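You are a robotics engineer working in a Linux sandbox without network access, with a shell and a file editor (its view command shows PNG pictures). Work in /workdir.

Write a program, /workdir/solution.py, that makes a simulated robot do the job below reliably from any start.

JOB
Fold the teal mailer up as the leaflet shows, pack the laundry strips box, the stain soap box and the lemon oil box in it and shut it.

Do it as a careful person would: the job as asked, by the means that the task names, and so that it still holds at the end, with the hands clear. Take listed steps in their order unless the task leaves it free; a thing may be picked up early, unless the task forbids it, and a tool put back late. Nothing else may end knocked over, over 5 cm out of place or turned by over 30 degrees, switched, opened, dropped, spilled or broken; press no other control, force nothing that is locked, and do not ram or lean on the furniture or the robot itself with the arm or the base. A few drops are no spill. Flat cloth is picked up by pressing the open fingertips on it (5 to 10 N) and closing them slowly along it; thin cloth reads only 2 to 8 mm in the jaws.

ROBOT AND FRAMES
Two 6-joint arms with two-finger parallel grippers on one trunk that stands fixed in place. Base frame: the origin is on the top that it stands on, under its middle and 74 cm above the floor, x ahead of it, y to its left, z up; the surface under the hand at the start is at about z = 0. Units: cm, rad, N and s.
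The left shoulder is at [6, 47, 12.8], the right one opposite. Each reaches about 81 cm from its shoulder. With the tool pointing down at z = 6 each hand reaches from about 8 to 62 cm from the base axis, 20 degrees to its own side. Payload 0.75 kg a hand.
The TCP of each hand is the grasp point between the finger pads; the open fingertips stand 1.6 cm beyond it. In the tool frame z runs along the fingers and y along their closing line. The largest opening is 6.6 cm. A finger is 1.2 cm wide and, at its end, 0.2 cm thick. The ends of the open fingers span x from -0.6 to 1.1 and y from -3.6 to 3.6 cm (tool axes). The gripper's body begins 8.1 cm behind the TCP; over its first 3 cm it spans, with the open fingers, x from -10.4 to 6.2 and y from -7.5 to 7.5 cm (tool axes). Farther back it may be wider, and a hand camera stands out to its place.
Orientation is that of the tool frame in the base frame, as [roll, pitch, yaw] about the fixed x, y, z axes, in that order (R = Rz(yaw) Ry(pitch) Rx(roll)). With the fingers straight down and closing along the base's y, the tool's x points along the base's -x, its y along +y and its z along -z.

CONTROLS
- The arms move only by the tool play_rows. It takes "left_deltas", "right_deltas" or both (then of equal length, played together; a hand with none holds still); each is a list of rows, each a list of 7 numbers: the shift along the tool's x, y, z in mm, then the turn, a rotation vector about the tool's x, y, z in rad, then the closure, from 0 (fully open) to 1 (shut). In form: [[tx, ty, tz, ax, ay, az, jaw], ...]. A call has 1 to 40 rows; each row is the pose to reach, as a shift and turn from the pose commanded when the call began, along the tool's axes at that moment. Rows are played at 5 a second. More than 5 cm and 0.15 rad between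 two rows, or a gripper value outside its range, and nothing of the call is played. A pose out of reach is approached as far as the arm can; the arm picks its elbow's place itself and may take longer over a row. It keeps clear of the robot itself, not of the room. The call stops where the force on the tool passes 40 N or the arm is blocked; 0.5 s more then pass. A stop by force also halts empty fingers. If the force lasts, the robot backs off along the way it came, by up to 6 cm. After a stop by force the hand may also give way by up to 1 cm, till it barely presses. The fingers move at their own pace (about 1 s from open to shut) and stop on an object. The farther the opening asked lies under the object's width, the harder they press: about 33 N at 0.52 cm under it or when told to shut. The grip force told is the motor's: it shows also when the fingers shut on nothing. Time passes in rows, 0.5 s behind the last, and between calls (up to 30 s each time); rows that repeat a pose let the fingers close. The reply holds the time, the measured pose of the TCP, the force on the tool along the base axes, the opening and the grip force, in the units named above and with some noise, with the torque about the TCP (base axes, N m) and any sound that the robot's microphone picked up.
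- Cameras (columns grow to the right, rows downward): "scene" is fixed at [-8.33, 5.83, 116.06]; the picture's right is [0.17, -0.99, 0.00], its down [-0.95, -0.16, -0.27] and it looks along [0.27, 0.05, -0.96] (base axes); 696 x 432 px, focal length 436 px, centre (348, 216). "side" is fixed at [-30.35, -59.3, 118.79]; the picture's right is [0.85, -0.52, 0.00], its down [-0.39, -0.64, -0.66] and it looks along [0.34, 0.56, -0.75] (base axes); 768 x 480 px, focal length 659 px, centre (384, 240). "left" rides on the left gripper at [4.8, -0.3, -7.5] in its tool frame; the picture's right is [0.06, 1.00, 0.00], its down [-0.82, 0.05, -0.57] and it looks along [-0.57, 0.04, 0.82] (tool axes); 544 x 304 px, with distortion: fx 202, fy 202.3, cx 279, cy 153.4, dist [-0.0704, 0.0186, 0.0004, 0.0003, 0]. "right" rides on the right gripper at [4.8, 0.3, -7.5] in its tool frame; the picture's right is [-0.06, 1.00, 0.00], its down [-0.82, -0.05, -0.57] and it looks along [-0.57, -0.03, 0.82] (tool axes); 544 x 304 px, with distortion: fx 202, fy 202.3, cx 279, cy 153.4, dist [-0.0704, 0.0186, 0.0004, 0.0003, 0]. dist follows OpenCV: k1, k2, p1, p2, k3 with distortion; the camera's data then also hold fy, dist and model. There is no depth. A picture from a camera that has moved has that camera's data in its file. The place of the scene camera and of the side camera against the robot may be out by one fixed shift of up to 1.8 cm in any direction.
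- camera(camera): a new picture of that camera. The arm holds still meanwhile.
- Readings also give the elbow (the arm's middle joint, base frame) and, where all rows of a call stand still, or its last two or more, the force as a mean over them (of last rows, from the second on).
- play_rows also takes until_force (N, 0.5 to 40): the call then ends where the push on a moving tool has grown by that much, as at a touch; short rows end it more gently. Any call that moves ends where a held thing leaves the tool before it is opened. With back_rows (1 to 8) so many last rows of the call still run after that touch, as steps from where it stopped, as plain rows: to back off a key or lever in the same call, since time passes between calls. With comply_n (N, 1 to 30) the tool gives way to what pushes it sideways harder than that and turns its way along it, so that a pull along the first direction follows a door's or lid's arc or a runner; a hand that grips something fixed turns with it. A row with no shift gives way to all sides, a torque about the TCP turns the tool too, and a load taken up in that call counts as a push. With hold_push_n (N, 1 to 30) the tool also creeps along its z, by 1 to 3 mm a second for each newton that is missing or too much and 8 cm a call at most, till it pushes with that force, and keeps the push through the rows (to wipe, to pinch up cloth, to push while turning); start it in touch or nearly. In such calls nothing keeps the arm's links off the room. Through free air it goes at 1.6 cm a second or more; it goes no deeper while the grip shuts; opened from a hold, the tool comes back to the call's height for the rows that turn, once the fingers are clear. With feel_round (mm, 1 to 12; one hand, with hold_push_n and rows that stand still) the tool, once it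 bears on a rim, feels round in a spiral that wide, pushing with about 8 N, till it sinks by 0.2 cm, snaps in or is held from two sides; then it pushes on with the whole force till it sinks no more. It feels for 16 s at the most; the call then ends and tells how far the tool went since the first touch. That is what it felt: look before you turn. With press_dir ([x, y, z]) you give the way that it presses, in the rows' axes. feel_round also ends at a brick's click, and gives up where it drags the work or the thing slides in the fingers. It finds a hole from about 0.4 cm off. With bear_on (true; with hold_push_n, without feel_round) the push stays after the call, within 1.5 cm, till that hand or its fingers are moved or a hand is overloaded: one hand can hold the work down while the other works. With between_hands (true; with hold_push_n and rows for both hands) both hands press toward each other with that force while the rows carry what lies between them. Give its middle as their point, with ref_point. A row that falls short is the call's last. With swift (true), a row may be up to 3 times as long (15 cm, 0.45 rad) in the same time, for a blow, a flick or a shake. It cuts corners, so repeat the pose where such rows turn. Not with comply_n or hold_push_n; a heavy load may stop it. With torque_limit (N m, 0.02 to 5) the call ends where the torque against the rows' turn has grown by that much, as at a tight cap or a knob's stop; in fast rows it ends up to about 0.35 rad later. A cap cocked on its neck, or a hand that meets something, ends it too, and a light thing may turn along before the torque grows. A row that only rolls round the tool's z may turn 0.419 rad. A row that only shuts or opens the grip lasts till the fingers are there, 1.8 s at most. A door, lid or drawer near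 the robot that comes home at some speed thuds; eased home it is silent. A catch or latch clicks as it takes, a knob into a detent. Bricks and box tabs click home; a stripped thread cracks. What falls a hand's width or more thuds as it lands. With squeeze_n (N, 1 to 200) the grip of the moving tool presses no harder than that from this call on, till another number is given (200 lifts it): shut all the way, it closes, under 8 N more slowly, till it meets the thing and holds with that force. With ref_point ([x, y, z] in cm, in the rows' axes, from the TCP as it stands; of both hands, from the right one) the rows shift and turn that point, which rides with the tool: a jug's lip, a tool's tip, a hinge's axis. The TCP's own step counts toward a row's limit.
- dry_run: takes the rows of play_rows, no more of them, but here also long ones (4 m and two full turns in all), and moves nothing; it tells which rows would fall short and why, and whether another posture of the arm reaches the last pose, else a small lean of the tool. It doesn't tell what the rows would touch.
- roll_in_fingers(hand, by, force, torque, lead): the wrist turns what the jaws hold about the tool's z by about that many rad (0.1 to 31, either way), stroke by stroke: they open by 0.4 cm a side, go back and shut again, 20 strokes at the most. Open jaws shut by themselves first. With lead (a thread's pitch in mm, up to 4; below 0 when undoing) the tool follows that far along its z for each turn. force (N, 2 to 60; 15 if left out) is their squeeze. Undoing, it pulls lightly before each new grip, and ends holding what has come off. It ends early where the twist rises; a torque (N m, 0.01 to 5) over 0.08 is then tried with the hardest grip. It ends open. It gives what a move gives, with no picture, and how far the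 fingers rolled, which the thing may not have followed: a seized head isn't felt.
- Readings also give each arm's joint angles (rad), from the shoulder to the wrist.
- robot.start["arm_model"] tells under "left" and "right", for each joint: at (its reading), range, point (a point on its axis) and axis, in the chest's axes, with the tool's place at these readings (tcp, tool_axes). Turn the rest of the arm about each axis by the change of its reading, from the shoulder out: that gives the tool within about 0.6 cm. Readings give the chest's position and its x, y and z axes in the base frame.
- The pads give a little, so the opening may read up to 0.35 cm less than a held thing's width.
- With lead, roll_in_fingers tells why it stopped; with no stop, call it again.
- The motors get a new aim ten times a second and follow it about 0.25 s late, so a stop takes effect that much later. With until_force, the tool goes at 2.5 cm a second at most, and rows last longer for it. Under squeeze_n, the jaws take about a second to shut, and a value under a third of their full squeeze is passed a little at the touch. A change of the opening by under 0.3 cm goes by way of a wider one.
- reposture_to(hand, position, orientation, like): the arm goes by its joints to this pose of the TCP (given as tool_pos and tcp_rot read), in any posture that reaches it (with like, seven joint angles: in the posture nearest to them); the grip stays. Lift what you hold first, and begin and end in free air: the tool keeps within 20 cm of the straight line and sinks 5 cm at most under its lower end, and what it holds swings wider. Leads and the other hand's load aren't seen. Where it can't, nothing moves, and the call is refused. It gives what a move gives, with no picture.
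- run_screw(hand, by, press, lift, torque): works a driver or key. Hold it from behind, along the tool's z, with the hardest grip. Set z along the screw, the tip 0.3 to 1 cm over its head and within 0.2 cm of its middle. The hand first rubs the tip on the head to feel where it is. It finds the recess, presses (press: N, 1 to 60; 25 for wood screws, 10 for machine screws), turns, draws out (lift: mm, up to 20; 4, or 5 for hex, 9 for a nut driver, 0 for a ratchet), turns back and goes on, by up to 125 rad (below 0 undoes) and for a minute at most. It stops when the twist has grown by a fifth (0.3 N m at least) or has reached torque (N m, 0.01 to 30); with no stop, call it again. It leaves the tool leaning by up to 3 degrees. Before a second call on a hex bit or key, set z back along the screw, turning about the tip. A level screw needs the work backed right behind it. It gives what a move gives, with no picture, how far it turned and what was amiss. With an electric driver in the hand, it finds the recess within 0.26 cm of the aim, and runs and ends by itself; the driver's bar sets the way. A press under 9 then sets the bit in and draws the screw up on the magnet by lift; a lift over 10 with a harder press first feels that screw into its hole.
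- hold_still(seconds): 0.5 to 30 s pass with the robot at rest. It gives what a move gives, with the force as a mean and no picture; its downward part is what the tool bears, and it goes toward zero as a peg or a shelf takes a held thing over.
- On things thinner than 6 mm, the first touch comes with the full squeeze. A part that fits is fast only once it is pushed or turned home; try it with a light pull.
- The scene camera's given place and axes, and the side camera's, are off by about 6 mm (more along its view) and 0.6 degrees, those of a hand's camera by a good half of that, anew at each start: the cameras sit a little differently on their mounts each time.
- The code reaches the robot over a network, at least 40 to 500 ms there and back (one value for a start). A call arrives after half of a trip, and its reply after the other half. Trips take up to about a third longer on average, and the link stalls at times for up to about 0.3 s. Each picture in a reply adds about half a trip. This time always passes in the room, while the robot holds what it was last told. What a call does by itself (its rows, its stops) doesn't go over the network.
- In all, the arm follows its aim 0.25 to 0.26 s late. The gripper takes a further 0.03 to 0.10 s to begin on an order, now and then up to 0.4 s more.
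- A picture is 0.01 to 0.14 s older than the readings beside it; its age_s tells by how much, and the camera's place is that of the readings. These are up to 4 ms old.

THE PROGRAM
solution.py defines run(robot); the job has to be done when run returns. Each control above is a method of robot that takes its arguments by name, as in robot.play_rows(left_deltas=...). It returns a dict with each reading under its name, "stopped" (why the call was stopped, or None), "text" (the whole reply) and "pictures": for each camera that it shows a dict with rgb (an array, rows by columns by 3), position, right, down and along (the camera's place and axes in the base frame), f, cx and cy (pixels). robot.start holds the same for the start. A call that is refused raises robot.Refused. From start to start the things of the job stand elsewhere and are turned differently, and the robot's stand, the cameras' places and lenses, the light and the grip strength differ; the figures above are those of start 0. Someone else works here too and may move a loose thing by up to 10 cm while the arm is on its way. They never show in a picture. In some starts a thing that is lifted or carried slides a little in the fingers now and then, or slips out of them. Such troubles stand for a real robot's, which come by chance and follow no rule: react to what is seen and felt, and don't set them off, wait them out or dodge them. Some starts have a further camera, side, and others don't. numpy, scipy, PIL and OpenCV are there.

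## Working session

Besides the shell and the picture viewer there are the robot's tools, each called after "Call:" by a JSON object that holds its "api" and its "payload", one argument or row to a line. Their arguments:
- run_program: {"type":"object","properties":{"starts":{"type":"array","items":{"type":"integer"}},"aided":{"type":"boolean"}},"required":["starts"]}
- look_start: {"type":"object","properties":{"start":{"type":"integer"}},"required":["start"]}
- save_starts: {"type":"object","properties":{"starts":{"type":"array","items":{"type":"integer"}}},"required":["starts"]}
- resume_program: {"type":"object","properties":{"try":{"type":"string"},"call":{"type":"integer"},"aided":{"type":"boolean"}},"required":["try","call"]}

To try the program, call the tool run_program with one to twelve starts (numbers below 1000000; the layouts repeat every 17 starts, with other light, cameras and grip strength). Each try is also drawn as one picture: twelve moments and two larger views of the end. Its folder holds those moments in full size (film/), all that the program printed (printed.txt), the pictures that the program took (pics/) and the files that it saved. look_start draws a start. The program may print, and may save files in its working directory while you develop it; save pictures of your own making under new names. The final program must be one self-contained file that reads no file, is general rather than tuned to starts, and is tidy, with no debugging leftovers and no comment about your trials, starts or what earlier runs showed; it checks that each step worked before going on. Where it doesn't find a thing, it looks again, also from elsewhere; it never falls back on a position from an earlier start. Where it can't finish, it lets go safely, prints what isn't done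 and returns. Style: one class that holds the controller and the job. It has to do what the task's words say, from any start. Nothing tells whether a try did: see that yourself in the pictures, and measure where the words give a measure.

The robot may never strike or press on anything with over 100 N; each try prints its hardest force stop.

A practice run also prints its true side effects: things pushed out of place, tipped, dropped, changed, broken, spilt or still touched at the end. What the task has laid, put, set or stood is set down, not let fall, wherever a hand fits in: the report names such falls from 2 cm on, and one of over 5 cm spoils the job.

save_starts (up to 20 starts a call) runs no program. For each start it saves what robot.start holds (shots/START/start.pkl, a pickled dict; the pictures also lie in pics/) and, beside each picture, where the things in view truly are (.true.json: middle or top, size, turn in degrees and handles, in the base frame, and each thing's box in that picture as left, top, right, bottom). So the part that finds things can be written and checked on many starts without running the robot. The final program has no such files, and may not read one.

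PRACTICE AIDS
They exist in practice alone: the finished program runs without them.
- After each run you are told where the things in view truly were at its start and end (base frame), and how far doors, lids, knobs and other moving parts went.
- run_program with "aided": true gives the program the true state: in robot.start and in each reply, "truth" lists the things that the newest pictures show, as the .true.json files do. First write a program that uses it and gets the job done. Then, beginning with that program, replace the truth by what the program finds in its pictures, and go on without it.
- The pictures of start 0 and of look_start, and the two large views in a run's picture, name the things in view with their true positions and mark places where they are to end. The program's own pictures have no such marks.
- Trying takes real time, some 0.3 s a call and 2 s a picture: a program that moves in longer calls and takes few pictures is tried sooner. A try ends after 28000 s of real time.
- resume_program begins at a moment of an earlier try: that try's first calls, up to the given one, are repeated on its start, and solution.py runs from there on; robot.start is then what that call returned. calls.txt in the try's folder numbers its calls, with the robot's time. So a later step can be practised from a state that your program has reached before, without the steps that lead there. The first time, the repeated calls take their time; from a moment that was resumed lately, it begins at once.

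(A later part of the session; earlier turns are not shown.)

```bash
cd /workdir; cat src/d_plan.py
```

```text
    # --------------------------------------------------------- choosing where and how to do a step

    def way(self, side, stages, card, dislike=0., first=8):
        """One way to do a step with the hand on that side, rated by its gap from `card` and the table.

        Its first stage is the pose at which the hand waits. Spheres before `first` may touch the card.
        """
        poses = dense(sum(stages, []), 3, 12)
        spheres = hand_spheres(*poses)
        gaps = np.minimum(card.query(spheres)[0], spheres[..., 2] + .6) - HAND_RADII
        return Way(self.hand_at[side], stages, poses, spheres, .7 + gaps[:, first:].min() / 2, dislike)

    def reach(self, way, places):
        """How comfortably a way can be run with the mailer at each of these places: 1 is ample."""
        points, rotations, _ = way.poses
        slack = inverse(way.hand, placed(points, places), turn(UP, places[:, 2])[:, None] @ rotations)[1]
        comfort = np.minimum(slack.min(-1).max(0) / 12, way.margin)
        good = comfort > -.5
        room = self.room_at(placed(way.spheres.reshape(-1, 3), places[good]))
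        comfort[good] = np.minimum(comfort[good], .3 + (room - np.resize(HAND_RADII, room.shape[1])).min(-1) / 4)
        return comfort

    def swept(self, way, place, back=0):
        """Centres of the arm's spheres all along a way, or along its way out if drawn `back`."""
        path = self.on_table([moved(pose, back=back) for pose in sum(way.stages, [])], place)
        return arm_spheres(way.hand, self.posture(way.hand, path)[0], dense(path)[2])[::2]

    def make_room(self, way):
        """Parks the other hand clear of a way."""
        self.park(OTHER[way.hand], np.concatenate([self.swept(way, self.place, back) for back in (0, 8)]))

    def plan(self, works, holds, shape, reluctance):
        """The best place for the mailer (None for where it is), working way and holding way.

        The flat blank can only be dragged, not turned, and has to lie where it can be gripped later.
        """
        flat = self.angle['front'] < 12
        yaws = [self.place[2]] if flat else -90 * self.ahead + np.arange(-45, 46, 15)
        places = vec(self.place, *product(6 + self.ahead * np.arange(10, 42, 2.5), np.arange(-35, 36, 2.5), yaws))
        free = self.room_at(placed(np.unique(np.rint(shape / CELL), axis=0) * CELL, places)).min(-1)
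        keep = np.r_[True, free[1:] > min(0, free.max() - 2)]
        places, free = places[keep], free[keep]
        cost = np.r_[0, reluctance + .01 * length(wrap(places[1:] - self.place) * (1, 1, .2))]
        limit = np.minimum(1, .5 + free / 5)
        if flat:
            limit = np.minimum(limit, .1 + np.max([self.reach(way, places) for way in self.grips(20)], axis=0))
        comfort = np.minimum([self.reach(way, places) for way in works], limit)[:, None]
        cost = cost + vec(*(way.dislike for way in works))[:, None, None]
        if holds:
            apart = [[gap_between(work.spheres, hold.spheres, HAND_RADII) / 2 if work.hand != hold.hand else -9
                      for hold in holds] for work in works]
            comfort = np.minimum(np.minimum(comfort, [self.reach(way, places) for way in holds]),
                                 np.array(apart)[..., None])
            cost = cost + vec(*(way.dislike for way in holds))[:, None]
        best, card = (-np.inf,), cKDTree(shape)
        for rank in np.argsort((cost - comfort).ravel())[:200]:
            work, hold, place = choice = np.unravel_index(rank, comfort.shape)
            if comfort[choice] - cost[choice] < best[0] + .03:
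                break
            ways = [works[work]] + holds[hold:hold + 1]
            arms = [self.swept(way, places[place]) for way in ways]
            forearms = (np.concatenate(arms)[:, -5:] - places[place] * (1, 1, 0)) @ turn(UP, places[place, 2])
            exact = min(comfort[choice], (card.query(forearms)[0].min() - ARM_RADII[-1]) / 2,
                        gap_between(*arms, ARM_RADII) / 2 if holds else 1)
            best = max(best, (exact - cost[choice], exact, place, ways), key=lambda option: option[0])
        _, exact, place, ways = best
        if exact < -.3:
            raise RuntimeError('the hands have no room for it')
        return places[place] if place else None, ways, exact

    def arrange(self, make):
        """Slides the mailer to where a step can be done. `make` gives the ways and the card's shape."""
        for slides in range(6):
            station, ways, _ = self.plan(*make(), .3 + .1 * slides)
            if station is None:
                return ways
            self.slide(station)
        raise InterruptedError('the mailer does not stay where it is put')

    def set_up(self, make, push=8):
        """Readies the mailer and both hands for a step and takes hold; gives the ways that were chosen."""
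        work, *holds = ways = self.arrange(make)
        for way in ways:
            self.make_room(way)
        for way in ways[::-1]:
            self.approach(way.hand, self.on_table(sum(way.stages, [])))
        self.glance()
        for hold in holds:
            self.take_hold(hold, push)
        self.engaged.append(work.hand)
        return ways

    def take_hold(self, way, push):
        """Runs the second stage, pinches if the third is a pinch, and runs the third bearing down."""
        _, reach, bear = way.stages[:3]
        self.engaged.append(way.hand)
        self.work(way.hand, reach, step=2)
        if bear[0][2] < reach[-1][2]:
            self.pinch(way.hand)
            self.work(way.hand, bear, push=push, step=.5)
        else:
            self.bear_down(way.hand, bear, push)

    def bear_down(self, hand, path, push):
        """Sets the fingertips down, then presses; tells how far above the path's end they met the card."""
        self.work(hand, path + [moved(path[-1], -.15 * UP)], step=.3)
        self.work(hand, path[-1:], push=push / 2)
        rise = UP * np.clip(forward(hand, self.joints(hand))[0] - self.on_table(path)[-1][0], -.6, .6)
        self.work(hand, [moved(path[-1], rise)], push=push)
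        return rise

    def pinch(self, hand):
        self.jaws(hand, 0)
        if self.width(hand) < .08:
            raise InterruptedError('the fingers closed on nothing')

    # -------------------------------------------------------------------- ways to hold the mailer

    def presses(self, spots, shape, leans=(0, 15, 30, 45)):
        """Ways to press on flat card with the shut fingertips; `spots` holds (side, u, v)."""
        ways, card = [], cKDTree(shape[shape[:, 2] > 1.2])
        for (side, u, v), lean, roll in product(spots, leans, range(0, 360, 45)):
            for azimuth in (-50, 0, 50) if lean else (0,):
                touch = vec(u, v, 2 * MID), tool(-slope(90 - side * (90 + azimuth), 90 - lean), slope(roll, 0)), 0.
                ways.append(self.way(side, [[moved(touch, UP, back=10)], [moved(touch, UP)], [touch]], card,
                                     lean / 400, 2))
        return sorted(ways, key=lambda way: way.dislike - min(way.margin, 1))[:120]

    def pinches(self, side, pose, card, onward=(), dislike=0., last=()):
        """The way to pinch card at this pose and go on from there, with a last stage for later."""
        stages = [[moved(pose, back=8, opening=3.5)], [moved(pose, opening=3.5)], [pose, *onward], list(last)]
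        return self.way(side, stages, card, dislike, 4)

    @staticmethod
    def scoop(at, front):
        """Stages that get the fingers round the front wall, even a low one, and the angle it then has."""
        entry = max(front, 46)
        edge = on_wall(front, FRONT_WALL) - np.interp(front, (30, 46), (.4, 0)) * outside(entry)
        depth = min(2.8, (edge[1] - 1.55) / sin(entry))
        return [[at(edge + 6 * along(entry) + (0, 2), entry, 3.2)],
                [at(edge + 1.5 * along(entry), entry, 3.2), at(edge - depth * along(entry), entry, 3.2),
                 at(on_wall(entry, 4.1), entry, np.interp(front, (30, 46), (1, 3.2)))]], entry

    def front_holds(self, sides, across, front, lowered=92):
        """Ways to pinch the front wall; a raised one is held at `lowered` and left upright at the end."""
        card, ways = cKDTree(self.card(without=['front', *product(['front ear'], SIDES)])), []
        for side, flip, slant in product(sides, SIDES, (20, 0, 35)):
            at = partial(section(vec(side * across, -HALF_V, 0), V, flip), slant=side * slant)
            stages, entry = self.scoop(at, front)
            first, held, last = (at(on_wall(angle, 4.1), angle)
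                                 for angle in ((entry, lowered, 92) if entry > 70 else [entry] * 3))
            ways.append(self.way(side, stages + [[first, held], [last]], card, abs(slant - 20) / 400, 4))
        return ways

    def wall_holds(self, sides, coming=({},)):
        """Ways to pinch a finished side wall from above, clear of the card at the `coming` hinge angles."""
        ways = []
        for side, flip, (v, slant) in product(sides, SIDES, ((-1.3, 25), (.5, 45), (-2, 10))):
            card = cKDTree(np.concatenate([self.card(angles, product(FINISHED, [side])) for angles in coming]))
            pose = section(vec(side * 9.95, v, 0), -side * U, flip)
            ways.append(self.pinches(side, pose(vec(0, 4.2), 90, slant=-side * slant), card))
        return ways

    def grips(self, front):
        """Ways to take the mailer firmly, so that it can be slid and turned."""
        if self.latched:
            return self.wall_holds(self.latched)
        return [way for across in (2.5, -2.5, 6) for way in self.front_holds(SIDES, across, front)]

    def ear_holds(self, side):
        """Ways to pinch a back ear and stand the back wall upright with it."""
        card, ways = cKDTree(self.card(without=[('back ear', side)])), []
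        for lean, flip in product((45, 30), SIDES):
            flat = (vec(side * 10.1, HALF_V + 4.2, MID + 3.4), tool(-slope(90, lean), -flip * UP), 0.)
            grip, *onward = (swung(flat, PANELS['back'][1], U, angle)
                             for angle in (*np.linspace(self.angle['back'], 82, 5), 92))
            ways.append(self.pinches(side, grip, card, onward[:-1], (45 - lean) / 150 + (flip < 0) / 10, onward[-1:]))
        return ways

    # ------------------------------------------------------------------------- sliding the mailer

    def route(self, goal, turning):
        """Places from the present one to the goal, along which the card keeps off everything else."""
        outline = self.card()[:len(EDGE)][EDGE_IS_CUT]

        def rated(stops):
            places = np.concatenate([np.linspace(a, b, int(length((b - a) * (1, 1, .35)) / 1.2) + 2)[1:]
                                     for a, b in zip(stops, stops[1:])])
            points = placed(outline, places)
            by_robot = (length(points[..., None, :2] - FEET[:, :2]) < FEET[:, 2] + 5).any(-1)
            crowding = np.maximum(3.2 - self.room_at(points), 0) ** 2 * np.where(by_robot, .2, 3)
            return crowding.max(-1).sum() + length(np.diff(stops, axis=0) * (1, 1, .35)).sum(), stops, places

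        best = rated(np.linspace(self.place, self.place + wrap(goal - self.place) * (1, 1, turning), 4))
        for spread in np.geomspace(1.5, .15, 250):
            shares = np.r_[0, self.random.uniform(0, 1, 2), 0]
            change = np.outer(shares, spread * self.random.normal(0, (6, 6, 16 * turning)))
            best = min(best, rated(best[1] + change), key=lambda option: option[0])
        return np.r_[[self.place], best[2]]

    def farthest(self, ways, route):
        """The way of holding that gets farthest along a route, and that part of the route."""
        def rated(way):
            ends = [self.on_table([way.stages[0][0], way.stages[2][0]], place) for place in route]
            points, rotations = (np.array([[pose[part] for pose in end] for end in ends]) for part in (0, 1))
            slack = inverse(way.hand, points.swapaxes(0, 1), rotations.swapaxes(0, 1))[1].min(1)
            comfort = np.minimum(np.minimum.accumulate(slack, -1).max(0) / 12, self.reach(way, route))
            comfort = np.minimum.accumulate(np.minimum(comfort, 1))
            worth = np.where(comfort > .1, np.linspace(0, 2, len(route)), -9) + comfort - way.dislike
            return worth.max(), way, route[:np.argmax(worth) + 1]

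        return max(map(rated, ways), key=lambda option: option[0])[1:]

    def slide(self, goal):
        """Slides the mailer toward the goal, as far as one hold of it allows, and looks where it is."""
        route, push = [], 0
        if self.angle['front'] > 12:
            way, route = self.farthest(self.grips(self.angle['front']), self.route(goal, True))
        if len(route) < 2 and not self.latched:
            spots = [(side, u, v) for side in SIDES for u, v in ((0, 2), (6 * side, 2), (-6 * side, 2), (0, 19))]
            spots = [spot for spot in spots if spot[2] < HALF_V or self.angle['back'] < 5]
            (way, route), push = self.farthest(self.presses(spots, self.card(), (0, 15)), self.route(goal, False)), 9
        if len(route) < 2:
            raise RuntimeError('neither hand can slide the mailer')
        path = self.on_table(sum(way.stages, []))
        path += [self.on_table(way.stages[2][-1:], place)[0] for place in route[1:]]
        joints = self.posture(way.hand, path + [moved(path[-1], back=8)])[0]
        self.park(OTHER[way.hand], arm_spheres(way.hand, joints, WIDE))
        self.approach(way.hand, path)
        self.glance()
        self.take_hold(way, push)
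        point, rotation, opening = self.pose(way.hand)
        grip = [(self.unplaced(point), turn(UP, -self.place[2]) @ rotation, opening)]
        route = route + np.linspace(self.place - route[0], np.zeros(3), len(route))
        path = [self.on_table(grip, place)[0] for place in route]
        try:
            self.follow(way.hand, path + [moved(path[-1], .08 * push * unit(path[-1][0] - path[-2][0]))], push)
        finally:
            point, rotation = forward(way.hand, self.joints(way.hand))[:2]
            misses = [length(pose[0] - point) + 5 * abs(pose[1] - rotation).max() for pose in path]
            self.place = route[np.argmin(misses)]
        self.follow(way.hand, [moved(self.pose(way.hand), (point - self.pose(way.hand)[0]) * (1, 1, 0))], push / 2)
        self.withdraw(way.hand)
        self.look()
```

```bash
cd /workdir; cat src/e_fold.py
```

```text
    # -------------------------------------------------------------------------------- the folding

    def pursue(self, step, done, *unsure, tries=5):
        """Repeats a step until the pictures show that it has taken."""
        for attempt in range(tries):
            try:
                step(attempt)
                self.let_go()
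                self.look(*unsure)
            except self.snags as snag:
                print(f'Starting the step afresh: {snag}')
                self.let_go()
                self.look_again(*unsure)
            if done():
                return
        raise RuntimeError(f'it did not take in {tries} tries')

    def survey(self):
        """Finds the blank, learns the robot's errors and the free room, and pulls the blank into the open."""
        view = self.find_blank()
        self.scene_eye = view['stand'][0]
        self.ahead = 1 if sin(self.place[2]) < 0 else -1
        self.note_bare_table([view])
        self.map_room(trusted=False)
        self.calibrate(3, (2.5, 1.8, 1.2, .7, .5))
        self.map_room()
        self.hand_at = dict(zip(SIDES, ('right', 'left')[::self.ahead]))
        self.pursue(lambda _: self.arrange(self.prising), lambda: self.plan(*self.prising(), .8)[0] is None)
        self.calibrate(4, (1.5, 1, .7, .5))
        for name in BOXES:
            self.spot(name, [view for view, _ in self.survey_views[-3:] if view['camera'] == 'scene'])
        self.map_room()
        self.look()

    def prising(self, lean=2.5):
        """Ways to pinch the flat front wall between its edge and its face and to tip it up.

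        The hand leans so that its outer finger reaches down to the table, beside the edge.
        """
        card, ways = self.card(), []
        tree = cKDTree(card)
        for side, u, flip in product(SIDES, (3, -3), SIDES):
            down = section(vec(u, -HALF_V, 0), V, flip)(vec(WIDE / 2 - FRONT_WALL - .3, 2 * MID), 90 - lean, WIDE)
            arc = [swung(down, PANELS['front'][1], U, -angle) for angle in range(0, 56, 11)]
            ways.append(self.way(side, [[moved(down, 9 * UP)], [down], arc], tree))
        return ways, [], card

    def span_front(self, hand, grip):
        """Pinches the flat front wall with the inner finger close to the crease, where it hinders least.

        Gives the pose of the pinch and a point on the crease.
        """
        for left in range(4, -1, -1):
            self.work(hand, [moved(grip, .7 * UP)], step=2)
            grip = moved(grip, self.bear_down(hand, [grip], 14))
            self.jaws(hand, 5, squeeze=15)
            pinched = self.reading[hand + '_gripper_force'] > 7
            edge = self.unplaced(forward(hand, self.joints(hand))[0])[1] - self.width(hand) / 2 - .08
            if pinched and self.width(hand) > (6.15 if left > 1 else 5.7):
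                return moved(grip, opening=5.), vec(0, edge + FRONT_WALL, MID)
            self.work(hand, [moved(grip, .6 * UP, opening=5.)])
            self.jaws(hand, WIDE)
            grip = moved(grip, V * (edge + WIDE / 2 - .15 - grip[0][1] if pinched else -.3))
        raise InterruptedError('the front wall was not pinched')

    def prise_front(self):
        """The flat blank offers no grip until its front wall stands off the table."""
        def step(attempt):
            (hand, (_, (down,), _), *_), = self.set_up(lambda: self.prising((2.5, 2.1, 2.9)[attempt % 3]))
            grip, hinge = self.span_front(hand, down)
            arc = [swung(grip, hinge, U, -angle) for angle in (1, 2, 3, 4.5, *range(6, 56, 3))]
            self.work(hand, arc, push=14)
            self.work(hand, [moved(pose, .1 * UP) for pose in arc[:11:-1]])
            self.angle['front'] = 20.
            self.jaws(hand, WIDE)

        self.pursue(step, lambda: self.angle['front'] > 12, self.between('front', 0, 50), tries=10)

    def swinging(self):
        """Ways to swing the base up over the held lid by its front wall, which creases the back wall."""
        hinge, swings = PANELS['back'][1], np.linspace(0, 130, 24)
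        bends = np.interp(swings, (0, 60, 95, 130), (max(self.angle['front'], 46), 20, -10, -30))
        flat = self.card({'back': 0})
        clouds = [flat]
        for swing, bend in zip(swings[::2], bends[::2]):
            moving = self.card({'front': bend}, ['back', 'lid', 'tuck', *product(('wing', 'back ear'), SIDES)])
            clouds.append(hinge + (moving - hinge) @ turn(U, swing))
        shape, ways = np.concatenate(clouds), []
        for side, u, flip, slant in product(SIDES, (2.5, -2.5), SIDES, (0, 15, 30)):
            at = partial(section(vec(u, -HALF_V, 0), V, flip), slant=side * slant)
            stages, entry = self.scoop(at, self.angle['front'])
            ways.append(self.way(side, stages + [
                [swung(at(on_wall(bend, 4.1), bend), hinge, U, -swing) for swing, bend in zip(swings, bends)],
                [at(on_wall(angle, 4.1), angle) for angle in np.linspace(entry, 128, 18)]], cKDTree(flat), slant / 300))
        return ways, self.presses([(side, 5 * side, v) for side in SIDES for v in (19, 23)], shape), shape

    def raise_back(self):
        def step(attempt):
            if self.angle['back'] > 12:
                raise RuntimeError('the back wall stands half way')
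            (hand, (_, scoop, swing, fold), *_), hold = self.set_up(self.swinging, 12)
            self.work(hand, scoop)
            self.pinch(hand)
            self.work(hand, swing + swing[:11:-1])
            self.withdraw(hold.hand, 16)
            self.angle['back'], self.known['lid'] = 50., 2.
            self.work(hand, swing[12::-1] + fold + fold[:4:-1])
            self.angle['front'] = 63.

        self.pursue(step, lambda: self.angle['back'] > 35, self.between('back', 0, 75), self.between('front', 0, 90))

    def flattening(self, top):
        """Ways to push the front wall far inward with shut fingers, while the other hand holds the base."""
        first, card, ways = self.angle['front'] - 22, self.card(), []
        tree = cKDTree(self.card(without=['front', *product(['front ear'], SIDES)]))
        for side, flip, slant in product(SIDES, SIDES, (20, 10)):
            pose = section(vec(side * 2.2, -HALF_V, 0), V, flip)
            arc = [pose(on_wall(angle, np.interp(angle, (90, 125), (4.8, 5.6)), .3), np.clip(angle - 30, 48, 85),
                        slant=side * slant) for angle in np.r_[np.linspace(first, 132, 14), np.linspace(135, top, 18)]]
            ways.append(self.way(side, [[moved(arc[0], (0, -3, 7))], [moved(arc[0], -2 * V)], arc], tree,
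                                 (20 - slant) / 200))
        shape = np.concatenate([card] + [self.card({'front': angle}) for angle in (90, 120, 150)])
        return ways, self.presses([(side, 7 * side, 2.8) for side in SIDES], shape), card

    def raise_front(self):
        """Card springs back, so the wall is folded far over until it rests upright."""
        def step(attempt):
            (hand, (_, near, arc), *_), _ = self.set_up(lambda: self.flattening(174 + 3 * attempt), 16)
            self.work(hand, near + arc)
            self.work(hand, arc[:13:-3] + arc[13:3:-1] + [moved(arc[4], (0, -2, 2))])
            self.angle['front'] = 85.

        self.pursue(step, lambda: self.angle['front'] > 83, self.between('front', 40, 105),
                    *(self.between(('front ear', side), -55, 15) for side in SIDES), tries=4)

    def sweeping(self, end, side, top):
        """Ways to sweep a corner ear round its crease with shut fingers."""
        sign, wall = (1, self.angle['back']) if end == 'back' else (-1, min(self.angle['front'], 78))
        up, inward = vec(0, sign * cos(wall), sin(wall)), vec(0, -sign * sin(wall), cos(wall))
        centre = vec(side * EAR_HINGE, sign * HALF_V, MID) + 3.2 * up
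        card, ways = cKDTree(self.card(without=[(end + ' ear', side)])), []
        for flip in SIDES:
            arc = []
            for angle in np.linspace(-25 if end == 'back' else -65, top, 23):
                if end == 'back':
                    fingers = -slope(90 - side * (90 + np.interp(angle, (45, top), (-5, 65))),
                                     np.interp(angle, (10, 65, top), (38, 60, 52)))
                    camera = -UP
                else:
                    fingers = vec(-.2 * side, np.interp(angle, (60, top), (.35, 0)), -1)
                    camera = vec(.3 * side, 1, 0)
                arc.append((centre + 4.2 * (side * cos(angle) * U + sin(angle) * inward),
                            tool(fingers, flip * camera), 0.))
            away = [*arc[:-9:-1], moved(arc[-8], 3 * side * U), moved(arc[-8], (6 * side, 0, 3))]
            ways.append(self.way(side, [[moved(arc[0], 3 * UP, back=7)], [moved(arc[0], back=4)] + arc + away],
                                 card, (flip < 0) / 10))
        if -side in self.latched:
            return ways, self.wall_holds([-side]), self.card()
        return ways, self.front_holds([-side], 7, self.angle['front'], 92 if sign > 0 else wall), self.card()

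    def fold_ear(self, end, side):
        ear = end + ' ear', side

        def step(attempt):
            work, hold = self.set_up(lambda: self.sweeping(end, side, 170 + 3 * attempt))
            self.work(work.hand, work.stages[1], step=1.2)
            self.work(hold.hand, hold.stages[-1][-1:])
            self.angle[ear] = 83.

        self.pursue(step, lambda: self.angle[ear] > 68, self.between(ear, -55, 110), tries=4)

    def rolling(self, side):
        """Ways to raise a side wall and to roll its inner wall over the ears, down to the slots.

        A wall that is still straight is raised from below; one that has a roof is straddled.
        """
        pose = section(vec(side * HALF_U, -1.3, 0), -side * U, side)
        walls = list(product(('outer', 'top', 'inner'), [side]))
        raised, bent = self.angle[walls[0]], self.angle[walls[1]] + self.angle[walls[2]]

        def lifting(outer):
            rolled = np.interp(outer, (15, 40), (0, 10))
            steep = max(outer + rolled, 64)
            point = (on_inner_wall(outer, rolled / 2, rolled, INNER_WALL) + .25 * outside(steep)
                     - np.interp(outer, (15, 45, 88), (2.6, 2.8, 4.2)) * along(steep))
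            return pose(point, 40, np.interp(outer, (45, 88), (0, 5.5)), -1)

        def straddling(outer, rolled):
            point = .17 * outside(outer + rolled) + on_inner_wall(
                outer, np.interp(rolled, (12, 110, 150, 165, 180), (6, 104, 100, 85, 65)), rolled,
                np.interp(rolled, (30, 100, 125, 150), (2.5, 3.8, 3.8, 5.7)))
            across = point - np.minimum(on_wall(outer, 5.75, .2), (np.inf, point[1]))
            elevation = max(40, atan2(*across))
            return pose(point, elevation, max(length(across), 5.5 * (rolled <= 50)), -1,
                        -side * np.interp(elevation, (40, 65), (0, 25)))

        if bent < 55:
            rise = [lifting(outer) for outer in np.linspace(max(24, raised - 8), 88, 16)]
            stages, bent = [[moved(rise[0], (4 * side, 0, 5))], [moved(rise[0], 3.5 * side * U), rise[0]]], 12
        else:
            rise = [straddling(outer, bent) for outer in np.linspace(raised, 90, 10)]
            wide = moved(rise[0], opening=WIDE)
            stages = [[moved(wide, back=8)], [wide]]
        stages += [rise, [straddling(90, rolled) for rolled in np.linspace(bent, 180, int(31 - bent / 6))]]
        holds = self.wall_holds([-side]) if -side in self.latched else self.ear_holds(-side)
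        return ([self.way(side, stages, cKDTree(self.card({'back': 91}, walls)))], holds,
                np.r_[self.card(), self.card({'back': 91})])

    def fold_side(self, side):
        """Tilts the mailer to get a finger under the side, rolls it in and drags its tabs home."""
        walls = list(product(('outer', 'top', 'inner'), [side]))
        finished = {(name, side): angle for name, angle in FINISHED.items()}

        def step(attempt):
            for end in ('back', 'front') if self.angle[walls[0]] < 20 else ():
                if self.angle[end + ' ear', side] < 62:
                    self.fold_ear(end, side)
            (hand, (_, under, rise, roll), *_), hold = self.set_up(lambda: self.rolling(side), 6)
            self.angle['back'] = max(self.angle['back'], 80)
            self.glance()
            held = self.pose(hold.hand)
            pivot, axis = placed(vec(-side * 10.4, 0, 0)[None], self.place)[0], turn(UP, self.place[2]) @ V
            tilts = [swung(held, pivot, axis, -side * tilt) for tilt in range(0, 13, 2)]
            if self.angle[walls[0]] < 25:
                self.follow(hold.hand, tilts, 6)
                self.work(hand, under)
                self.follow(hold.hand, tilts[::-1], 6)
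            else:
                self.work(hand, under)
            self.clicked = False
            self.work(hand, rise)
            if hold.stages[3]:
                self.work(hold.hand, hold.stages[3], push=6)
            self.work(hand, roll)
            for squeeze in (8, 11, 14):
                if not self.clicked:
                    self.work(hand, [moved(roll[-1], (.5 + squeeze / 20) * UP, opening=1.3)], step=.4)
                    self.jaws(hand, 0, squeeze=squeeze)
                    self.work(hand, [moved(roll[-1], -.3 * UP, opening=0.)], push=1.4 * squeeze, step=.2)
            self.work(hand, [moved(roll[-1], opening=1.4)])
            self.jaws(hand, 3)
            self.angle.update(finished)

        loose = [dict(zip(walls, angles)) for angles in product(range(0, 91, 6), (5, 36, 50, 80), (0, 20, 45, 66))]
        self.pursue(step, lambda: self.clicked and self.angle[walls[0]] > 80, [dict(zip(walls, FINISHED.values()))] + loose,
                    self.between('back', 40, 96), tries=4)
        self.latched.append(side)
        self.known.update(finished)
        self.angle.update(finished)

    def on_lid(self, angle, pose, pushed=0.):
        """A pose on the lid of the flat blank, carried along to where the lid is at this angle.

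        The back wall has some play, which is taken up as far as the lid is `pushed` forward (0 to 1).
        """
        angles = {**self.angle, 'lid': angle, 'back': pushed * 91 + (1 - pushed) * self.angle['back']}
        rotation, shift = (part[NAMES.index('lid')] for part in panel_frames(angles))
        return rotation @ pose[0] + shift, rotation @ pose[1], pose[2]

    def twisting(self, top):
        """Ways to pinch the tuck flap from the side and to twist it over its crease."""
        card, ways, hinge = cKDTree(self.card(without=['tuck'])), [], PANELS['tuck'][1]
        for side, flip in product(SIDES, SIDES):
            flat = hinge + (5.8 * side, 3.3, 0), tool(vec(-side * cos(40), -sin(40), 0), flip * V), 0.
            grip, *arc = (self.on_lid(self.angle['lid'], swung(flat, hinge, U, angle))
                          for angle in np.linspace(self.angle['tuck'], top, 19))
            ways.append(self.pinches(side, grip, card, arc, (flip < 0) / 10))
        return ways, self.wall_holds(SIDES, [{'tuck': angle} for angle in np.linspace(0, top, 10)]), self.card()

    def crease_tuck(self):
        def step(attempt):
            work, _ = self.set_up(lambda: self.twisting(136 + 4 * attempt))
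            _, near, arc, _ = work.stages
            self.work(work.hand, near, step=2)
            self.pinch(work.hand)
            self.work(work.hand, arc, push=4)
            self.work(work.hand, arc[:9:-1])
            self.angle['tuck'] = 68.

        self.pursue(step, lambda: self.angle['tuck'] > 58, self.between('tuck', -10, 95), self.between('back', 82, 93),
                    tries=4)

    def clamping(self, side):
        """Ways to fold a wing flat against the lid, with one finger behind the lid."""
        pose, arc = section(vec(side * WING_HINGE, LID_HINGE + 6, 0), -side * U, side), []
        for angle in np.linspace(-20, 180, 26):
            point = on_wall(angle, np.interp(angle, (0, 45, 90, 150), (3.4, 4.4, 4.6, 4.2)), .17)
            elevation = np.interp(angle, (10, 80), (-40, 0))
            opening = max(np.interp(angle, (20, 90, 110), (0, 5.6, 0)), (point[1] + .02) / cos(elevation))
            arc.append(self.on_lid(self.angle['lid'] + np.interp(angle, (0, 25, 70, 120), (0, 6, 5, 0)),
                                   pose(point, elevation, opening, -1, 20 * side), np.clip(angle / 15, 0, 1)))
        card = self.card(without=[('wing', side)])
        way = self.way(side, [[moved(arc[0], back=7)], arc], cKDTree(card))
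        return [way], self.wall_holds([-side]), self.card()

    def crease_wing(self, side):
        def step(_):
            work, _ = self.set_up(lambda: self.clamping(side), 10)
            self.work(work.hand, work.stages[1])
            self.jaws(work.hand, 0)
            self.jaws(work.hand, WIDE)
            self.angle['wing', side] = 95.

        self.pursue(step, lambda: self.angle['wing', side] > 82, self.between(('wing', side), -10, 115),
                    self.between('back', 82, 93), self.between('tuck', 35, 85), tries=4)

    def closing(self, top=122):
        """Ways to straddle the edge between lid and tuck flap, to bend the flap in and to bring the lid down.

        The fingers bear far from the edge, so that the flap's spring doesn't push the mailer away.
        """
        lid, tuck, card, ways = self.angle['lid'], self.angle['tuck'], self.card(), []
        tree = cKDTree(self.card(without=['lid', 'tuck', *product(['wing'], SIDES)]))
        for side, flip, slant in product(SIDES, SIDES, (20, 8)):
            pose = section(vec(0, TUCK_HINGE, 0), -V, flip)

            def at(lid, tuck, share=0):
                """The hand tips over on the lid until, at a share of 1, it is off the flap."""
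                on_lid = vec(np.interp(tuck, (50, 90, 120), (2, 3.9, 6.3)), -.02)
                across = on_lid - on_wall(tuck, 4.3, .17)
                return self.on_lid(lid, pose(on_lid, (1 - share) * atan2(*-across) - share * 88,
                                             min(WIDE, length(across) + 3 * share), 1, -side * slant))

            wide, bent = moved(at(lid, tuck), opening=WIDE), np.interp(lid, (0, 55), (10, 52))
            ways.append(self.way(side, [
                [moved(wide, back=8)],
                [wide] + [at(*angles) for angles in np.linspace((lid, tuck), (bent, top), 10)],
                [at(angle, top) for angle in np.linspace(bent, 68, 14)],
                [at(68 + 9 * share, top, share) for share in np.linspace(0, 1, 8)]
                + [at(angle, top, 1) for angle in np.linspace(77, 92, 6)]], tree,
                (20 - slant) / 100 + (flip != side) / 10))
        return ways, [], card

    def shut_lid(self):
        def step(_):
            (hand, (_, bend, lower, press), *_), = self.set_up(self.closing)
            self.known.pop('lid', None)
            self.work(hand, bend + lower + press)
            self.work(hand, press[-1:], push=12)
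            self.follow(hand, [moved(self.pose(hand), 5 * UP)])
            self.angle.update({'lid': 90., 'tuck': 90.})

        ajar = [{'lid': lid, 'tuck': tuck} for lid, tuck in product(range(0, 70, 4), range(20, 80, 8))]
        tucked = [{'lid': lid, 'tuck': np.interp(lid, (68, 80, 92), (103, 97, 88))} for lid in range(68, 93, 2)]
        self.pursue(step, lambda: self.angle['lid'] > 86, ajar + tucked, tries=4)
```

```bash
cd /workdir; cat src/f_pack.py; cat dev/sham.py; cat tmp/shamsum.py; cat dev/debug.py; cat tmp/ed.py
```

```text
    # -------------------------------------------------------------------------------- the packing

    def spot(self, name, views):
        """Finds a box near where it was last seen, else anywhere; tells whether it was found."""
        searches = [(self.boxes[name], 13)] if name in self.boxes else []
        for centre, span in searches + [(vec(10, 0), 45)]:
            box, score = max((self.find_box(name, [view], centre, span, .4, [BOARD_TOP]) for view in views),
                             key=lambda option: option[1])
            if score > .5:
                self.boxes[name] = box
                return True
        return False

    def seek(self, name):
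        """Looks for a box with all cameras, from new places too while it doesn't show."""
        for attempt in range(6):
            if attempt:
                target = np.r_[self.boxes.get(name, self.place)[:2], 0]
                hand = HANDS[(int(target[1] < 0) + attempt // 4) % 2]
                joints, _ = self.viewpoints(hand, target, (30, 40), (55, 75))
                self.transit(hand, self.random.choice(joints), WIDE)
            if self.spot(name, [self.shoot(camera) for camera in ('scene', *HANDS)]):
                return self.boxes[name]
        raise RuntimeError('the box was not found')

    @staticmethod
    def box_grip(name, x, y, yaw, floor, slant):
        """Pose that holds a box across its width, with the camera toward `yaw`."""
        size = BOXES[name][0]
        return (vec(x, y, floor + (.5 if BOXES[name][2] else .8)),
                tool(slope(yaw, slant - 90), slope(yaw, 0)), size[1])

    def pick_paths(self, name, box, slant):
        """Hovering and gripping pose over a box, both ways round."""
        grips = [self.box_grip(name, *box[:2], box[2] + half, box[3] - BOXES[name][0][2], slant) for half in (0, 180)]
        return [[moved(grip, rise * UP, opening=min(WIDE, grip[2] + 2.2)) for rise in (10, 0)] for grip in grips]

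    def pick_path(self, hand, name, box, slant):
        """The easier way round to pick a box, and its slack."""
        return max(((path, self.posture(hand, path)[1]) for path in self.pick_paths(name, box, slant)),
                   key=lambda option: option[1])

    def berth(self, name, u, slant):
        """Path down into the mailer; the outer boxes lean so that the hand keeps off the side walls."""
        size, _, lean = BOXES[name]
        level = self.box_grip(name, u, BOX_V, 90, 2 * MID + .05, slant)
        down = swung(level, vec(u - np.sign(lean) * size[1] / 2, 0, 2 * MID), V, -lean)
        return [[moved(level, (-u / 3, -2, 10.5))], [moved(down, (0, -.8, 8)), moved(down, 2.5 * UP)], [down]]

    def placing(self, name):
        card, ways = self.card(), []
        for side, slant in product(SIDES, (15, 28)):
            way = self.way(side, self.berth(name, BOXES[name][1], slant), cKDTree(card))
            slack = self.pick_path(way.hand, name, self.boxes[name], slant)[1]
            ways.append(way._replace(margin=min(way.margin, slack / 12)))
        return ways, [], card

    def in_mailer(self, box):
        """A box's u, v and its turn from the mailer's v axis."""
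        u, v, _ = self.unplaced(box[:3])
        return vec(u, v, (box[2] - self.place[2]) % 180 - 90)

    def pack(self, name):
        size, u, _ = BOXES[name]

        def step(_):
            self.seek(name)
            way, = self.arrange(lambda: self.placing(name))
            hand, slant = way.hand, 90 + np.degrees(np.arcsin(way.stages[0][0][1][2, 2]))
            self.make_room(way)
            for _ in range(3):
                path = self.pick_path(hand, name, self.boxes[name], slant)[0]
                self.approach(hand, path)
                view, guess = self.shoot(hand), self.boxes[name]
                box, score = self.find_box(name, [view], guess, 3, .12, (0, BOARD_TOP))
                if score > .5:
                    self.boxes[name] = box
                    break
                self.seek(name)
            else:
                raise InterruptedError('the box does not show under the hand')
            hover, grip = min(self.pick_paths(name, box, slant), key=lambda option: abs(option[0][1] - path[0][1]).sum())
            self.engaged.append(hand)
            self.follow(hand, [moved(grip, 4 * UP)], step=2)
            self.follow(hand, [grip], step=.8)
            self.jaws(hand, 0, squeeze=20)
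            if abs(self.width(hand) - size[1] + .15) > .4:
                raise InterruptedError('the box is not square in the fingers')
            self.follow(hand, [moved(hover, opening=0.)], fragile=True)
            self.carry(hand, name, slant)

        self.pursue(step, lambda: name in self.packed)

    def carry(self, hand, name, slant):
        size, u, lean = BOXES[name]
        if not lean:
            edges = [self.packed[other][0] - np.sign(BOXES[other][1]) * BOXES[other][0][1] / 2
                     for other in self.packed]
            u = np.mean(edges)
        (over,), near, down = ([moved(pose, opening=0.) for pose in stage] for stage in self.berth(name, u, slant))
        self.approach(hand, self.on_table([over] + near + down))
        self.glance()
        self.work(hand, near, fragile=True)
        self.work(hand, down, step=.5, fragile=True)
        self.jaws(hand, size[1] + (.8 if lean else .4))
        self.work(hand, [moved(pose, opening=self.opening[hand]) for pose in near[::-1]] + [moved(over, opening=WIDE)])
        self.engaged.remove(hand)
        self.glance()
        box, score = self.find_box(name, [self.shoot(hand)], placed(vec(u, BOX_V, 0)[None], self.place)[0], 3, .12,
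                                   [2 * MID])
        if score > .4:
            self.packed[name] = self.in_mailer(box)

    # ------------------------------------------------------------------------------ the whole job

    def steps(self):
        names = {1: 'right', -1: 'left'}
        return [('find the blank and pull it into the open', self.survey),
                ('lift the front wall off the table', self.prise_front),
                ('raise the back wall', self.raise_back),
                ('raise the front wall', self.raise_front),
                *((f'fold in the {names[side]} {end} ear', partial(self.fold_ear, end, side))
                  for side in SIDES for end in ('back', 'front')),
                *((f'fold the {names[side]} side wall', partial(self.fold_side, side)) for side in SIDES),
                *((f'pack the {name} box', partial(self.pack, name)) for name in BOXES),
                ('fold the tuck flap', self.crease_tuck),
                *((f'fold the {names[side]} wing', partial(self.crease_wing, side)) for side in SIDES),
                ('shut the lid', self.shut_lid)]

    def run(self):
        steps = self.steps()
        for number, (_, step) in enumerate(steps):
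            try:
                step()
            except (RuntimeError, *self.snags) as failure:
                self.let_go()
                print(f'Stopped, since {failure}. Not done:', '; '.join(what for what, _ in steps[number:]))
                return
        print('The mailer is folded, packed and shut.')


def run(robot):
    MailerJob(robot).run()
"""kinematics-only run of the job: no pictures, every step takes"""
import sys; sys.path.insert(0,'/workdir/dev')
from debug import *
class Robot:
    class Refused(Exception): pass
    def __init__(s,i):
        s.start=pickle.load(open(f'/workdir/shots/{i}/start.pkl','rb')); s.truth=json.load(open(f'/workdir/shots/{i}/pics/000_scene.true.json'))['things']
        s.l={k:v for k,v in s.start.items() if k!='pictures'}; s.l['truth']=s.truth; s.p={}; s.held=.2; s.low=99
    def camera(s,camera): return dict(pictures=s.start['pictures'],truth=s.truth)
    def set(s,h,p,R,like):
        s.p[h]=p,R; q,sl=inverse(h,(p+1.6*R[:,2])[None],R[None]); like=np.degrees(np.delete(like,2))*JOINT_SIGN[h]; k=np.argmin(length(q[:,0]-like))
        if sl[k,0]<-3 or abs(q[k,0]-like).max()>35: s.job.log('  !! slack',h,sl[k,0].round(),q[k,0].round(),like.round())
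        s.l[h+'_joint angles']=np.insert(np.radians(q[k,0]*JOINT_SIGN[h]),2,0)
    def reposture_to(s,hand,position,orientation,like): s.set(hand,vec(*position),Rotation.from_euler('xyz',orientation).as_matrix(),like); return dict(s.l)
    def play_rows(s,squeeze_n=None,**k):
        for h in HANDS:
            if h+'_deltas' in k:
                p,R=s.p[h]; D=np.array(k[h+'_deltas']); d=np.diff(np.r_[np.zeros((1,7)),D],axis=0)
                if length(d[:,:3]).max()>50 or length(d[:,3:6]).max()>.15 and (Rotation.from_rotvec(D[1:,3:6])*Rotation.from_rotvec(D[:-1,3:6]).inv()).magnitude().max(initial=length(D[0,3:6]))>.15: s.job.log('  !! rows too long')
                for r in D: s.set(h,p+R@r[:3]/10,R@Rotation.from_rotvec(r[3:6]).as_matrix(),s.l[h+'_joint angles'])
                s.l[h+'_grip_width']=max(6.6*(1-r[6]),s.held if squeeze_n==20 or s.l[h+'_grip_width']==s.held else .2); s.l[h+'_grip_width']=6.25 if squeeze_n==15 else s.l[h+'_grip_width']; s.l[h+'_gripper_force']=16; s.l['heard']='click' if squeeze_n==8 else None
        return dict(s.l)
class Sham(Debug):
    def track(s,views,unsure=()): s.n+=0
    def shoot(s,camera):
        if s.room is None: return super().shoot(camera)
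        s.n+=1; return dict(camera=camera)
    def fit(s,views,*a,learn=False,**k): return (999,.1) if learn else MailerJob.fit(s,views,*a,**k)
    def locate(s,*a):
        if s.room is None: return super().locate(*a)
    def note_bare_table(s,views):
        if s.room is None: super().note_bare_table(views)
    def map_room(s,trusted=True):
        if s.room is None:
            super().map_room(False); cells=ROOM_CORNER+CELL*np.stack(np.indices(ROOM_CELLS),-1); sg=1 if s.place[1]>0 else -1
            solid=((6+sg*(cells[...,0]-6)<-8)|(6+sg*(cells[...,0]-6)>64))&(cells[...,2]<3)
            for t in s.robot.truth:
                if 'mailer' not in t['name']: solid|=(abs((cells-t['centre'])@turn(UP,t['yaw']))[...,:2]<vec(*t['size'][:2])/2+.6).all(-1)&(cells[...,2]<t['foot_top_z'][1]+1)
            solid|=length(cells[...,:2])<3.5
            for x,y,r in FEET: solid|=(length(cells[...,:2]-(x,y))<r)&(cells[...,2]<7)
            s.room=CELL*(ndimage.distance_transform_edt(~solid)-ndimage.distance_transform_edt(solid)+solid-.5)
    def find_box(s,name,views,centre,span,step,floors):
        if floors[0]==2*MID: return vec(*centre[:2],s.place[2]+90,2),1
        t=s.T[name+' box']; s.robot.held=t['size'][1]-.15; return vec(*t['centre'][:2],t['yaw'],t['foot_top_z'][1]),1
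if __name__=='__main__':
    i=int(sys.argv[1]); os.makedirs(f'/workdir/tmp/sham{i}',exist_ok=True); os.chdir(f'/workdir/tmp/sham{i}')
    r=Robot(i); b=r.job=Sham(r)
    if len(sys.argv)>2:
        b.load(sys.argv[2]); CFG['first']=int(sys.argv[2][-6:-4])
        for h in HANDS: b.reposture(h,b.aim[h])
    try: b.run()
    except Exception: b.log(traceback.format_exc()[-1200:])
    b.log(f'cpu {time.process_time()-b.t0:.0f}')
import re,sys
for i in range(17):
    L=open(f'/workdir/tmp/sham{i}/log.txt').read().split('\n'); out=[]
    for l in L:
        if '==' in l: out.append(' |'+l.split()[2]+':')
        elif 'slid' in l: out.append('>'+','.join(str(int(float(x))) for x in re.findall(r'-?[\d.]+',l.split('->')[1])))
        elif 'plan stay' in l:
            c=float(l.split()[3][1:])
            if c<.75: out.append(f'({c})')
        elif 'tight' in l: out.append('T'+l.split()[-1])
        elif '!!' in l: out.append('!')
        elif 'Stop' in l or 'Error' in l or 'afresh' in l: out.append(l[:70])
    print(i,re.sub(r' \|\d+:(?= \||$)','',''.join(out)),L[-2])
import sys, json, pickle, time, traceback, os, builtins
sys.path.insert(0,'/workdir/dev')
import importlib, job
from job import *
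np.set_printoptions(precision=2,suppress=True,linewidth=170)
LONG={'front':'front wall','back':'back wall','lid':'lid','tuck':'tuck flap'}; SH={'front':'F','back':'B','lid':'Lid','tuck':'Tk'}
for s,n in((1,'right'),(-1,'left')):
    c=n[0].upper()
    for k,l,sh in(('outer','outer wall',c+'o'),('top','wall top',c+'t'),('inner','inner wall',c+'i'),('front ear','front ear','e'+c+'F'),('back ear','back ear','e'+c+'B'),('wing','lid wing','w'+c)):
        LONG[k,s]=f'{n} {l}'; SH[k,s]=sh
KEEP=('picture','camera','read')
class Debug(MailerJob):
    def __init__(s,robot,out='log.txt'):
        super().__init__(robot); s.n=0; s.T={}; s.out=open(out,'w'); s.records=[]; s.fresh={}; s.t0=time.process_time(); s.told={}; s.pics=[]; s.calls=[]
        job.print=s.log
        s.note(robot.start)
    def log(s,*a): builtins.print(s.n,*a,file=s.out,flush=True)
    def note(s,r):
        for t in r.get('truth') or []: s.T[t['name']]=t; s.fresh[t['name']]=t
    def call(s,control,**k):
        try: r=super().call(control,**k)
        except s.robot.Refused as e: s.n+=1; s.log('  REFUSED',control,str(e)[:200]); raise
        s.n+=1; s.note(s.reading); s.calls.append(dict(n=s.n,control=control,reading={kk:v for kk,v in s.reading.items() if kk not in('pictures','text')},aim=dict(s.aim),place=s.place.copy(),errors=s.errors.copy()))
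        if r: s.log('  STOP',control,r[:110],[v for kk,v in s.reading.items() if 'out of reach' in kk])
        if s.reading.get('heard'): s.log('  heard',s.reading['heard'])
        return r
    def shoot(s,camera):
        real=s.robot
        class Tap:
            def camera(_,camera):
                r=real.camera(camera=camera); s.note(r); return r
        s.robot=Tap()
        try: v=super().shoot(camera)
        finally: s.robot=real
        s.n+=1; v['n']=s.n
        s.pics.append(dict(n=s.n,camera=camera,read=v['read'],picture={k:x for k,x in v['picture'].items() if k!='rgb'},png=cv2.imencode('.png',v['picture']['rgb'])[1] if CFG.get('png') else None))
        return v
    def state(s): return dict(place=s.place.copy(),angle=dict(s.angle),errors=s.errors.copy())
    def report(s,tag):
        m=s.fresh.get('teal mailer') or s.T.get('teal mailer'); t=''
        if m:
            d=vec(*m['centre'][:2],m['yaw'])-s.place; d[2]=wrap(d[2]); t=f" off {d[0]:.1f},{d[1]:.1f},{d[2]:.0f}"+(f" tilt {m['tilt']}" if m['tilt'] else '')
        out=[]
        for k,l in LONG.items():
            tr=s.fresh.get('teal mailer '+l); e=s.angle[k]
            if tr and (abs(tr['now']-e)>6 or abs(tr['now']-s.told.get(k,0))>6): out.append(f"{SH[k]}={e:.0f}/{tr['now']:.0f}"); s.told[k]=tr['now']
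            elif not tr and abs(e-s.told.get(k,0))>8: out.append(f"{SH[k]}={e:.0f}"); s.told[k]=e
        s.log(tag,f"{s.place[0]:.1f},{s.place[1]:.1f},{s.place[2]:.0f}"+t,' '.join(out))
    def track(s,views,unsure=()):
        rec=dict(ns=[v['n'] for v in views],before=s.state(),unsure=unsure,truth=dict(s.fresh)); s.records.append(rec)
        try: super().track(views,unsure)
        finally:
            rec['after']=s.state(); s.report('look' if not s.engaged and len(s.watching)==2 else ' glance')
            if CFG.get('cheat'):
                for k,l in LONG.items():
                    tr=s.fresh.get('teal mailer '+l)
                    if tr and abs(tr['now']-s.angle[k])>CFG['cheat']: s.log('  CHEAT',SH[k],f"{s.angle[k]:.0f}->{tr['now']:.0f}"); s.angle[k]=tr['now']
            s.fresh={}
    def fit(s,views,*a,learn=False,**k):
        rec=dict(ns=[v['n'] for v in views],before=s.state(),truth=dict(s.fresh),learn=True)
        r=super().fit(views,*a,learn=learn,**k)
        if learn:
            s.records.append(rec); rec['after']=s.state(); s.report(f'calib {r[0]} {r[1]:.2f}'); s.fresh={}
            if CFG.get('verbose'): s.log('  L',s.errors[:12],'\n    R',s.errors[12:24],'\n    S',s.errors[24:])
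        return r
    def free_way(s,hand,*a,**k):
        r=super().free_way(hand,*a,**k)
        if r[1]>.3: s.log(f'  tight transit {hand} {-r[1]:.1f}')
        return r
    def plan(s,works,holds,*a):
        st,ways,ex=super().plan(works,holds,*a); p=s.place if st is None else st
        s.log('  plan','stay' if st is None else st,f'c{ex:.1f}',*[f"{w.hand}#{[id(x) for x in L].index(id(w))}/{len(L)} m{w.margin:.1f} r{s.reach(w,p[None])[0]:.1f}" for w,L in zip(ways,(works,holds))])
        return st,ways,ex
    def take_hold(s,way,push):
        super().take_hold(way,push); s.log('   hold',way.hand[0],way.stages[2][-1][0],way.stages[2][-1][1][:,2],'w',s.width(way.hand),'F',np.round(s.reading[way.hand+'_force']))
    def slide(s,goal):
        a=s.place; super().slide(goal); s.log('   slid',a,'->',s.place)
    def follow(s,hand,path,push=0,*a,**k):
        super().follow(hand,path,push,*a,**k)
        if CFG.get('verbose'): s.ts(hand)
    def ts(s,hand,tag=''):
        M=turn(UP,s.place[2]); P,R=forward(hand,s.joints(hand))[:2]; a,Ra,_=s.pose(hand)
        s.log('   ',tag,hand[0],np.round((P-s.place*(1,1,0))@M,1),'err',np.round((P-a)@M,2),'r',np.round(Rotation.from_matrix(R@Ra.T).as_rotvec(degrees=True)@M,1),'F',np.round(vec(*s.reading[hand+'_force'])@M),'w',s.width(hand),'g',s.reading[hand+'_gripper_force'])
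    def snap(s,name,*cams):
        ims=[cv2.resize(s.robot.camera(camera=c)['pictures'][c]['rgb'][...,::-1],(544,304)) for c in cams]; s.n+=len(cams); cv2.imwrite(name+'.png',np.hstack(ims))
    def find_box(s,name,views,centre,span,step,floors):
        b,sc=super().find_box(name,views,centre,span,step,floors); t=s.T.get(name+' box')
        if span<5 or CFG.get('verbose'): s.log('  box',name,views[0]['camera'],b,f'{sc:.2f}',*(('off',vec(*t['centre'][:2],t['yaw'],t['foot_top_z'][1])-b) if t else ()))
        return b,sc
    def save(s,name):
        d={k:v for k,v in s.__dict__.items() if k not in('robot','out','records','pics','calls','reading','survey_views','t0','snags')}
        if d['room'] is not None: d['room']=d['room'].astype(np.float16)
        pickle.dump(d,open(name,'wb'))
    def load(s,name):
        s.__dict__.update(pickle.load(open(name,'rb'))); s.room=s.room.astype(float); s.room=np.pad(s.room,((0,0),(0,0),(0,ROOM_CELLS[2]-s.room.shape[2])),'edge'); s.ahead=1 if s.hand_at[1]=='right' else -1; s.known=s.known if len(s.known)>1 else {'lid':2.*(s.angle['back']>20),**{(k,sd):a for k,a in FINISHED.items() for sd in s.latched}}; s.scene_eye=vec(-8,6,116) if s.scene_eye is None else s.scene_eye
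    def steps(s):
        def wrapped(i,what,f):
            def g():
                if i: s.save(f'cp{i:02d}.pkl')
                s.log(f'== {i} {what}  cpu {time.process_time()-s.t0:.0f}')
                f()
            return what,g
        L=[wrapped(i,*x) for i,x in enumerate(super().steps())]
        return L[CFG.get('first',0):CFG.get('last',99)+1]
CFG={}
def main(robot):
    CFG.clear(); CFG.update(json.load(open('/workdir/dev/cfg.json')))
    for job_ in CFG.pop('jobs',[]):
        run,n=job_['at']; t=[float(l.split()[1]) for l in open(f'/workdir/runs/{run}/calls.txt') if l.split()[0]==str(n)][0]
        if abs(t-robot.start['time_s'])<job_.get('tol',1.5): CFG.update(job_); CFG['load']=f"/workdir/runs/{run}/cp{job_['cp']:02d}.pkl"; CFG.setdefault('first',job_['cp']); CFG['n']=n
    b=Debug(robot)
    try:
        if CFG.get('load'): b.load(CFG['load']); b.n=CFG.get('n',b.n); b.look()
        if CFG.get('exp'): exec(open(CFG['exp']).read(),dict(globals(),b=b))
        else: b.run()
        b.save(f"cp{min(CFG.get('last',98)+1,99):02d}.pkl")
    except Exception: b.log(traceback.format_exc()[-1500:])
    b.log(f'cpu {time.process_time()-b.t0:.0f}')
    pickle.dump((b.records,b.pics,b.calls),open('records.pkl','wb'))
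import glob
def sub(old,new,count=1):
    hits=[p for p in sorted(glob.glob('/workdir/src/*.py')) if old in open(p).read()]
    assert len(hits)==1 and (count!=1 or open(hits[0]).read().count(old)==1),(len(hits),old[:80])
    s=open(hits[0]).read(); open(hits[0],'w').write(s.replace(old,new))
def method(name,new):
    """replace a whole method"""
    import re
    for p in sorted(glob.glob('/workdir/src/*.py')):
        s=open(p).read(); m=re.search(r'(    @staticmethod\n)?    def '+name+r'\(.*?(?=\n    def |\n    @static|\n    # ---|\n\ndef |\Z)',s,re.S)
        if m: open(p,'w').write(s[:m.start()]+(new.strip('\n')+'\n' if new else '')+s[m.end()+(0 if new else 1):]); return
    raise KeyError(name)
```

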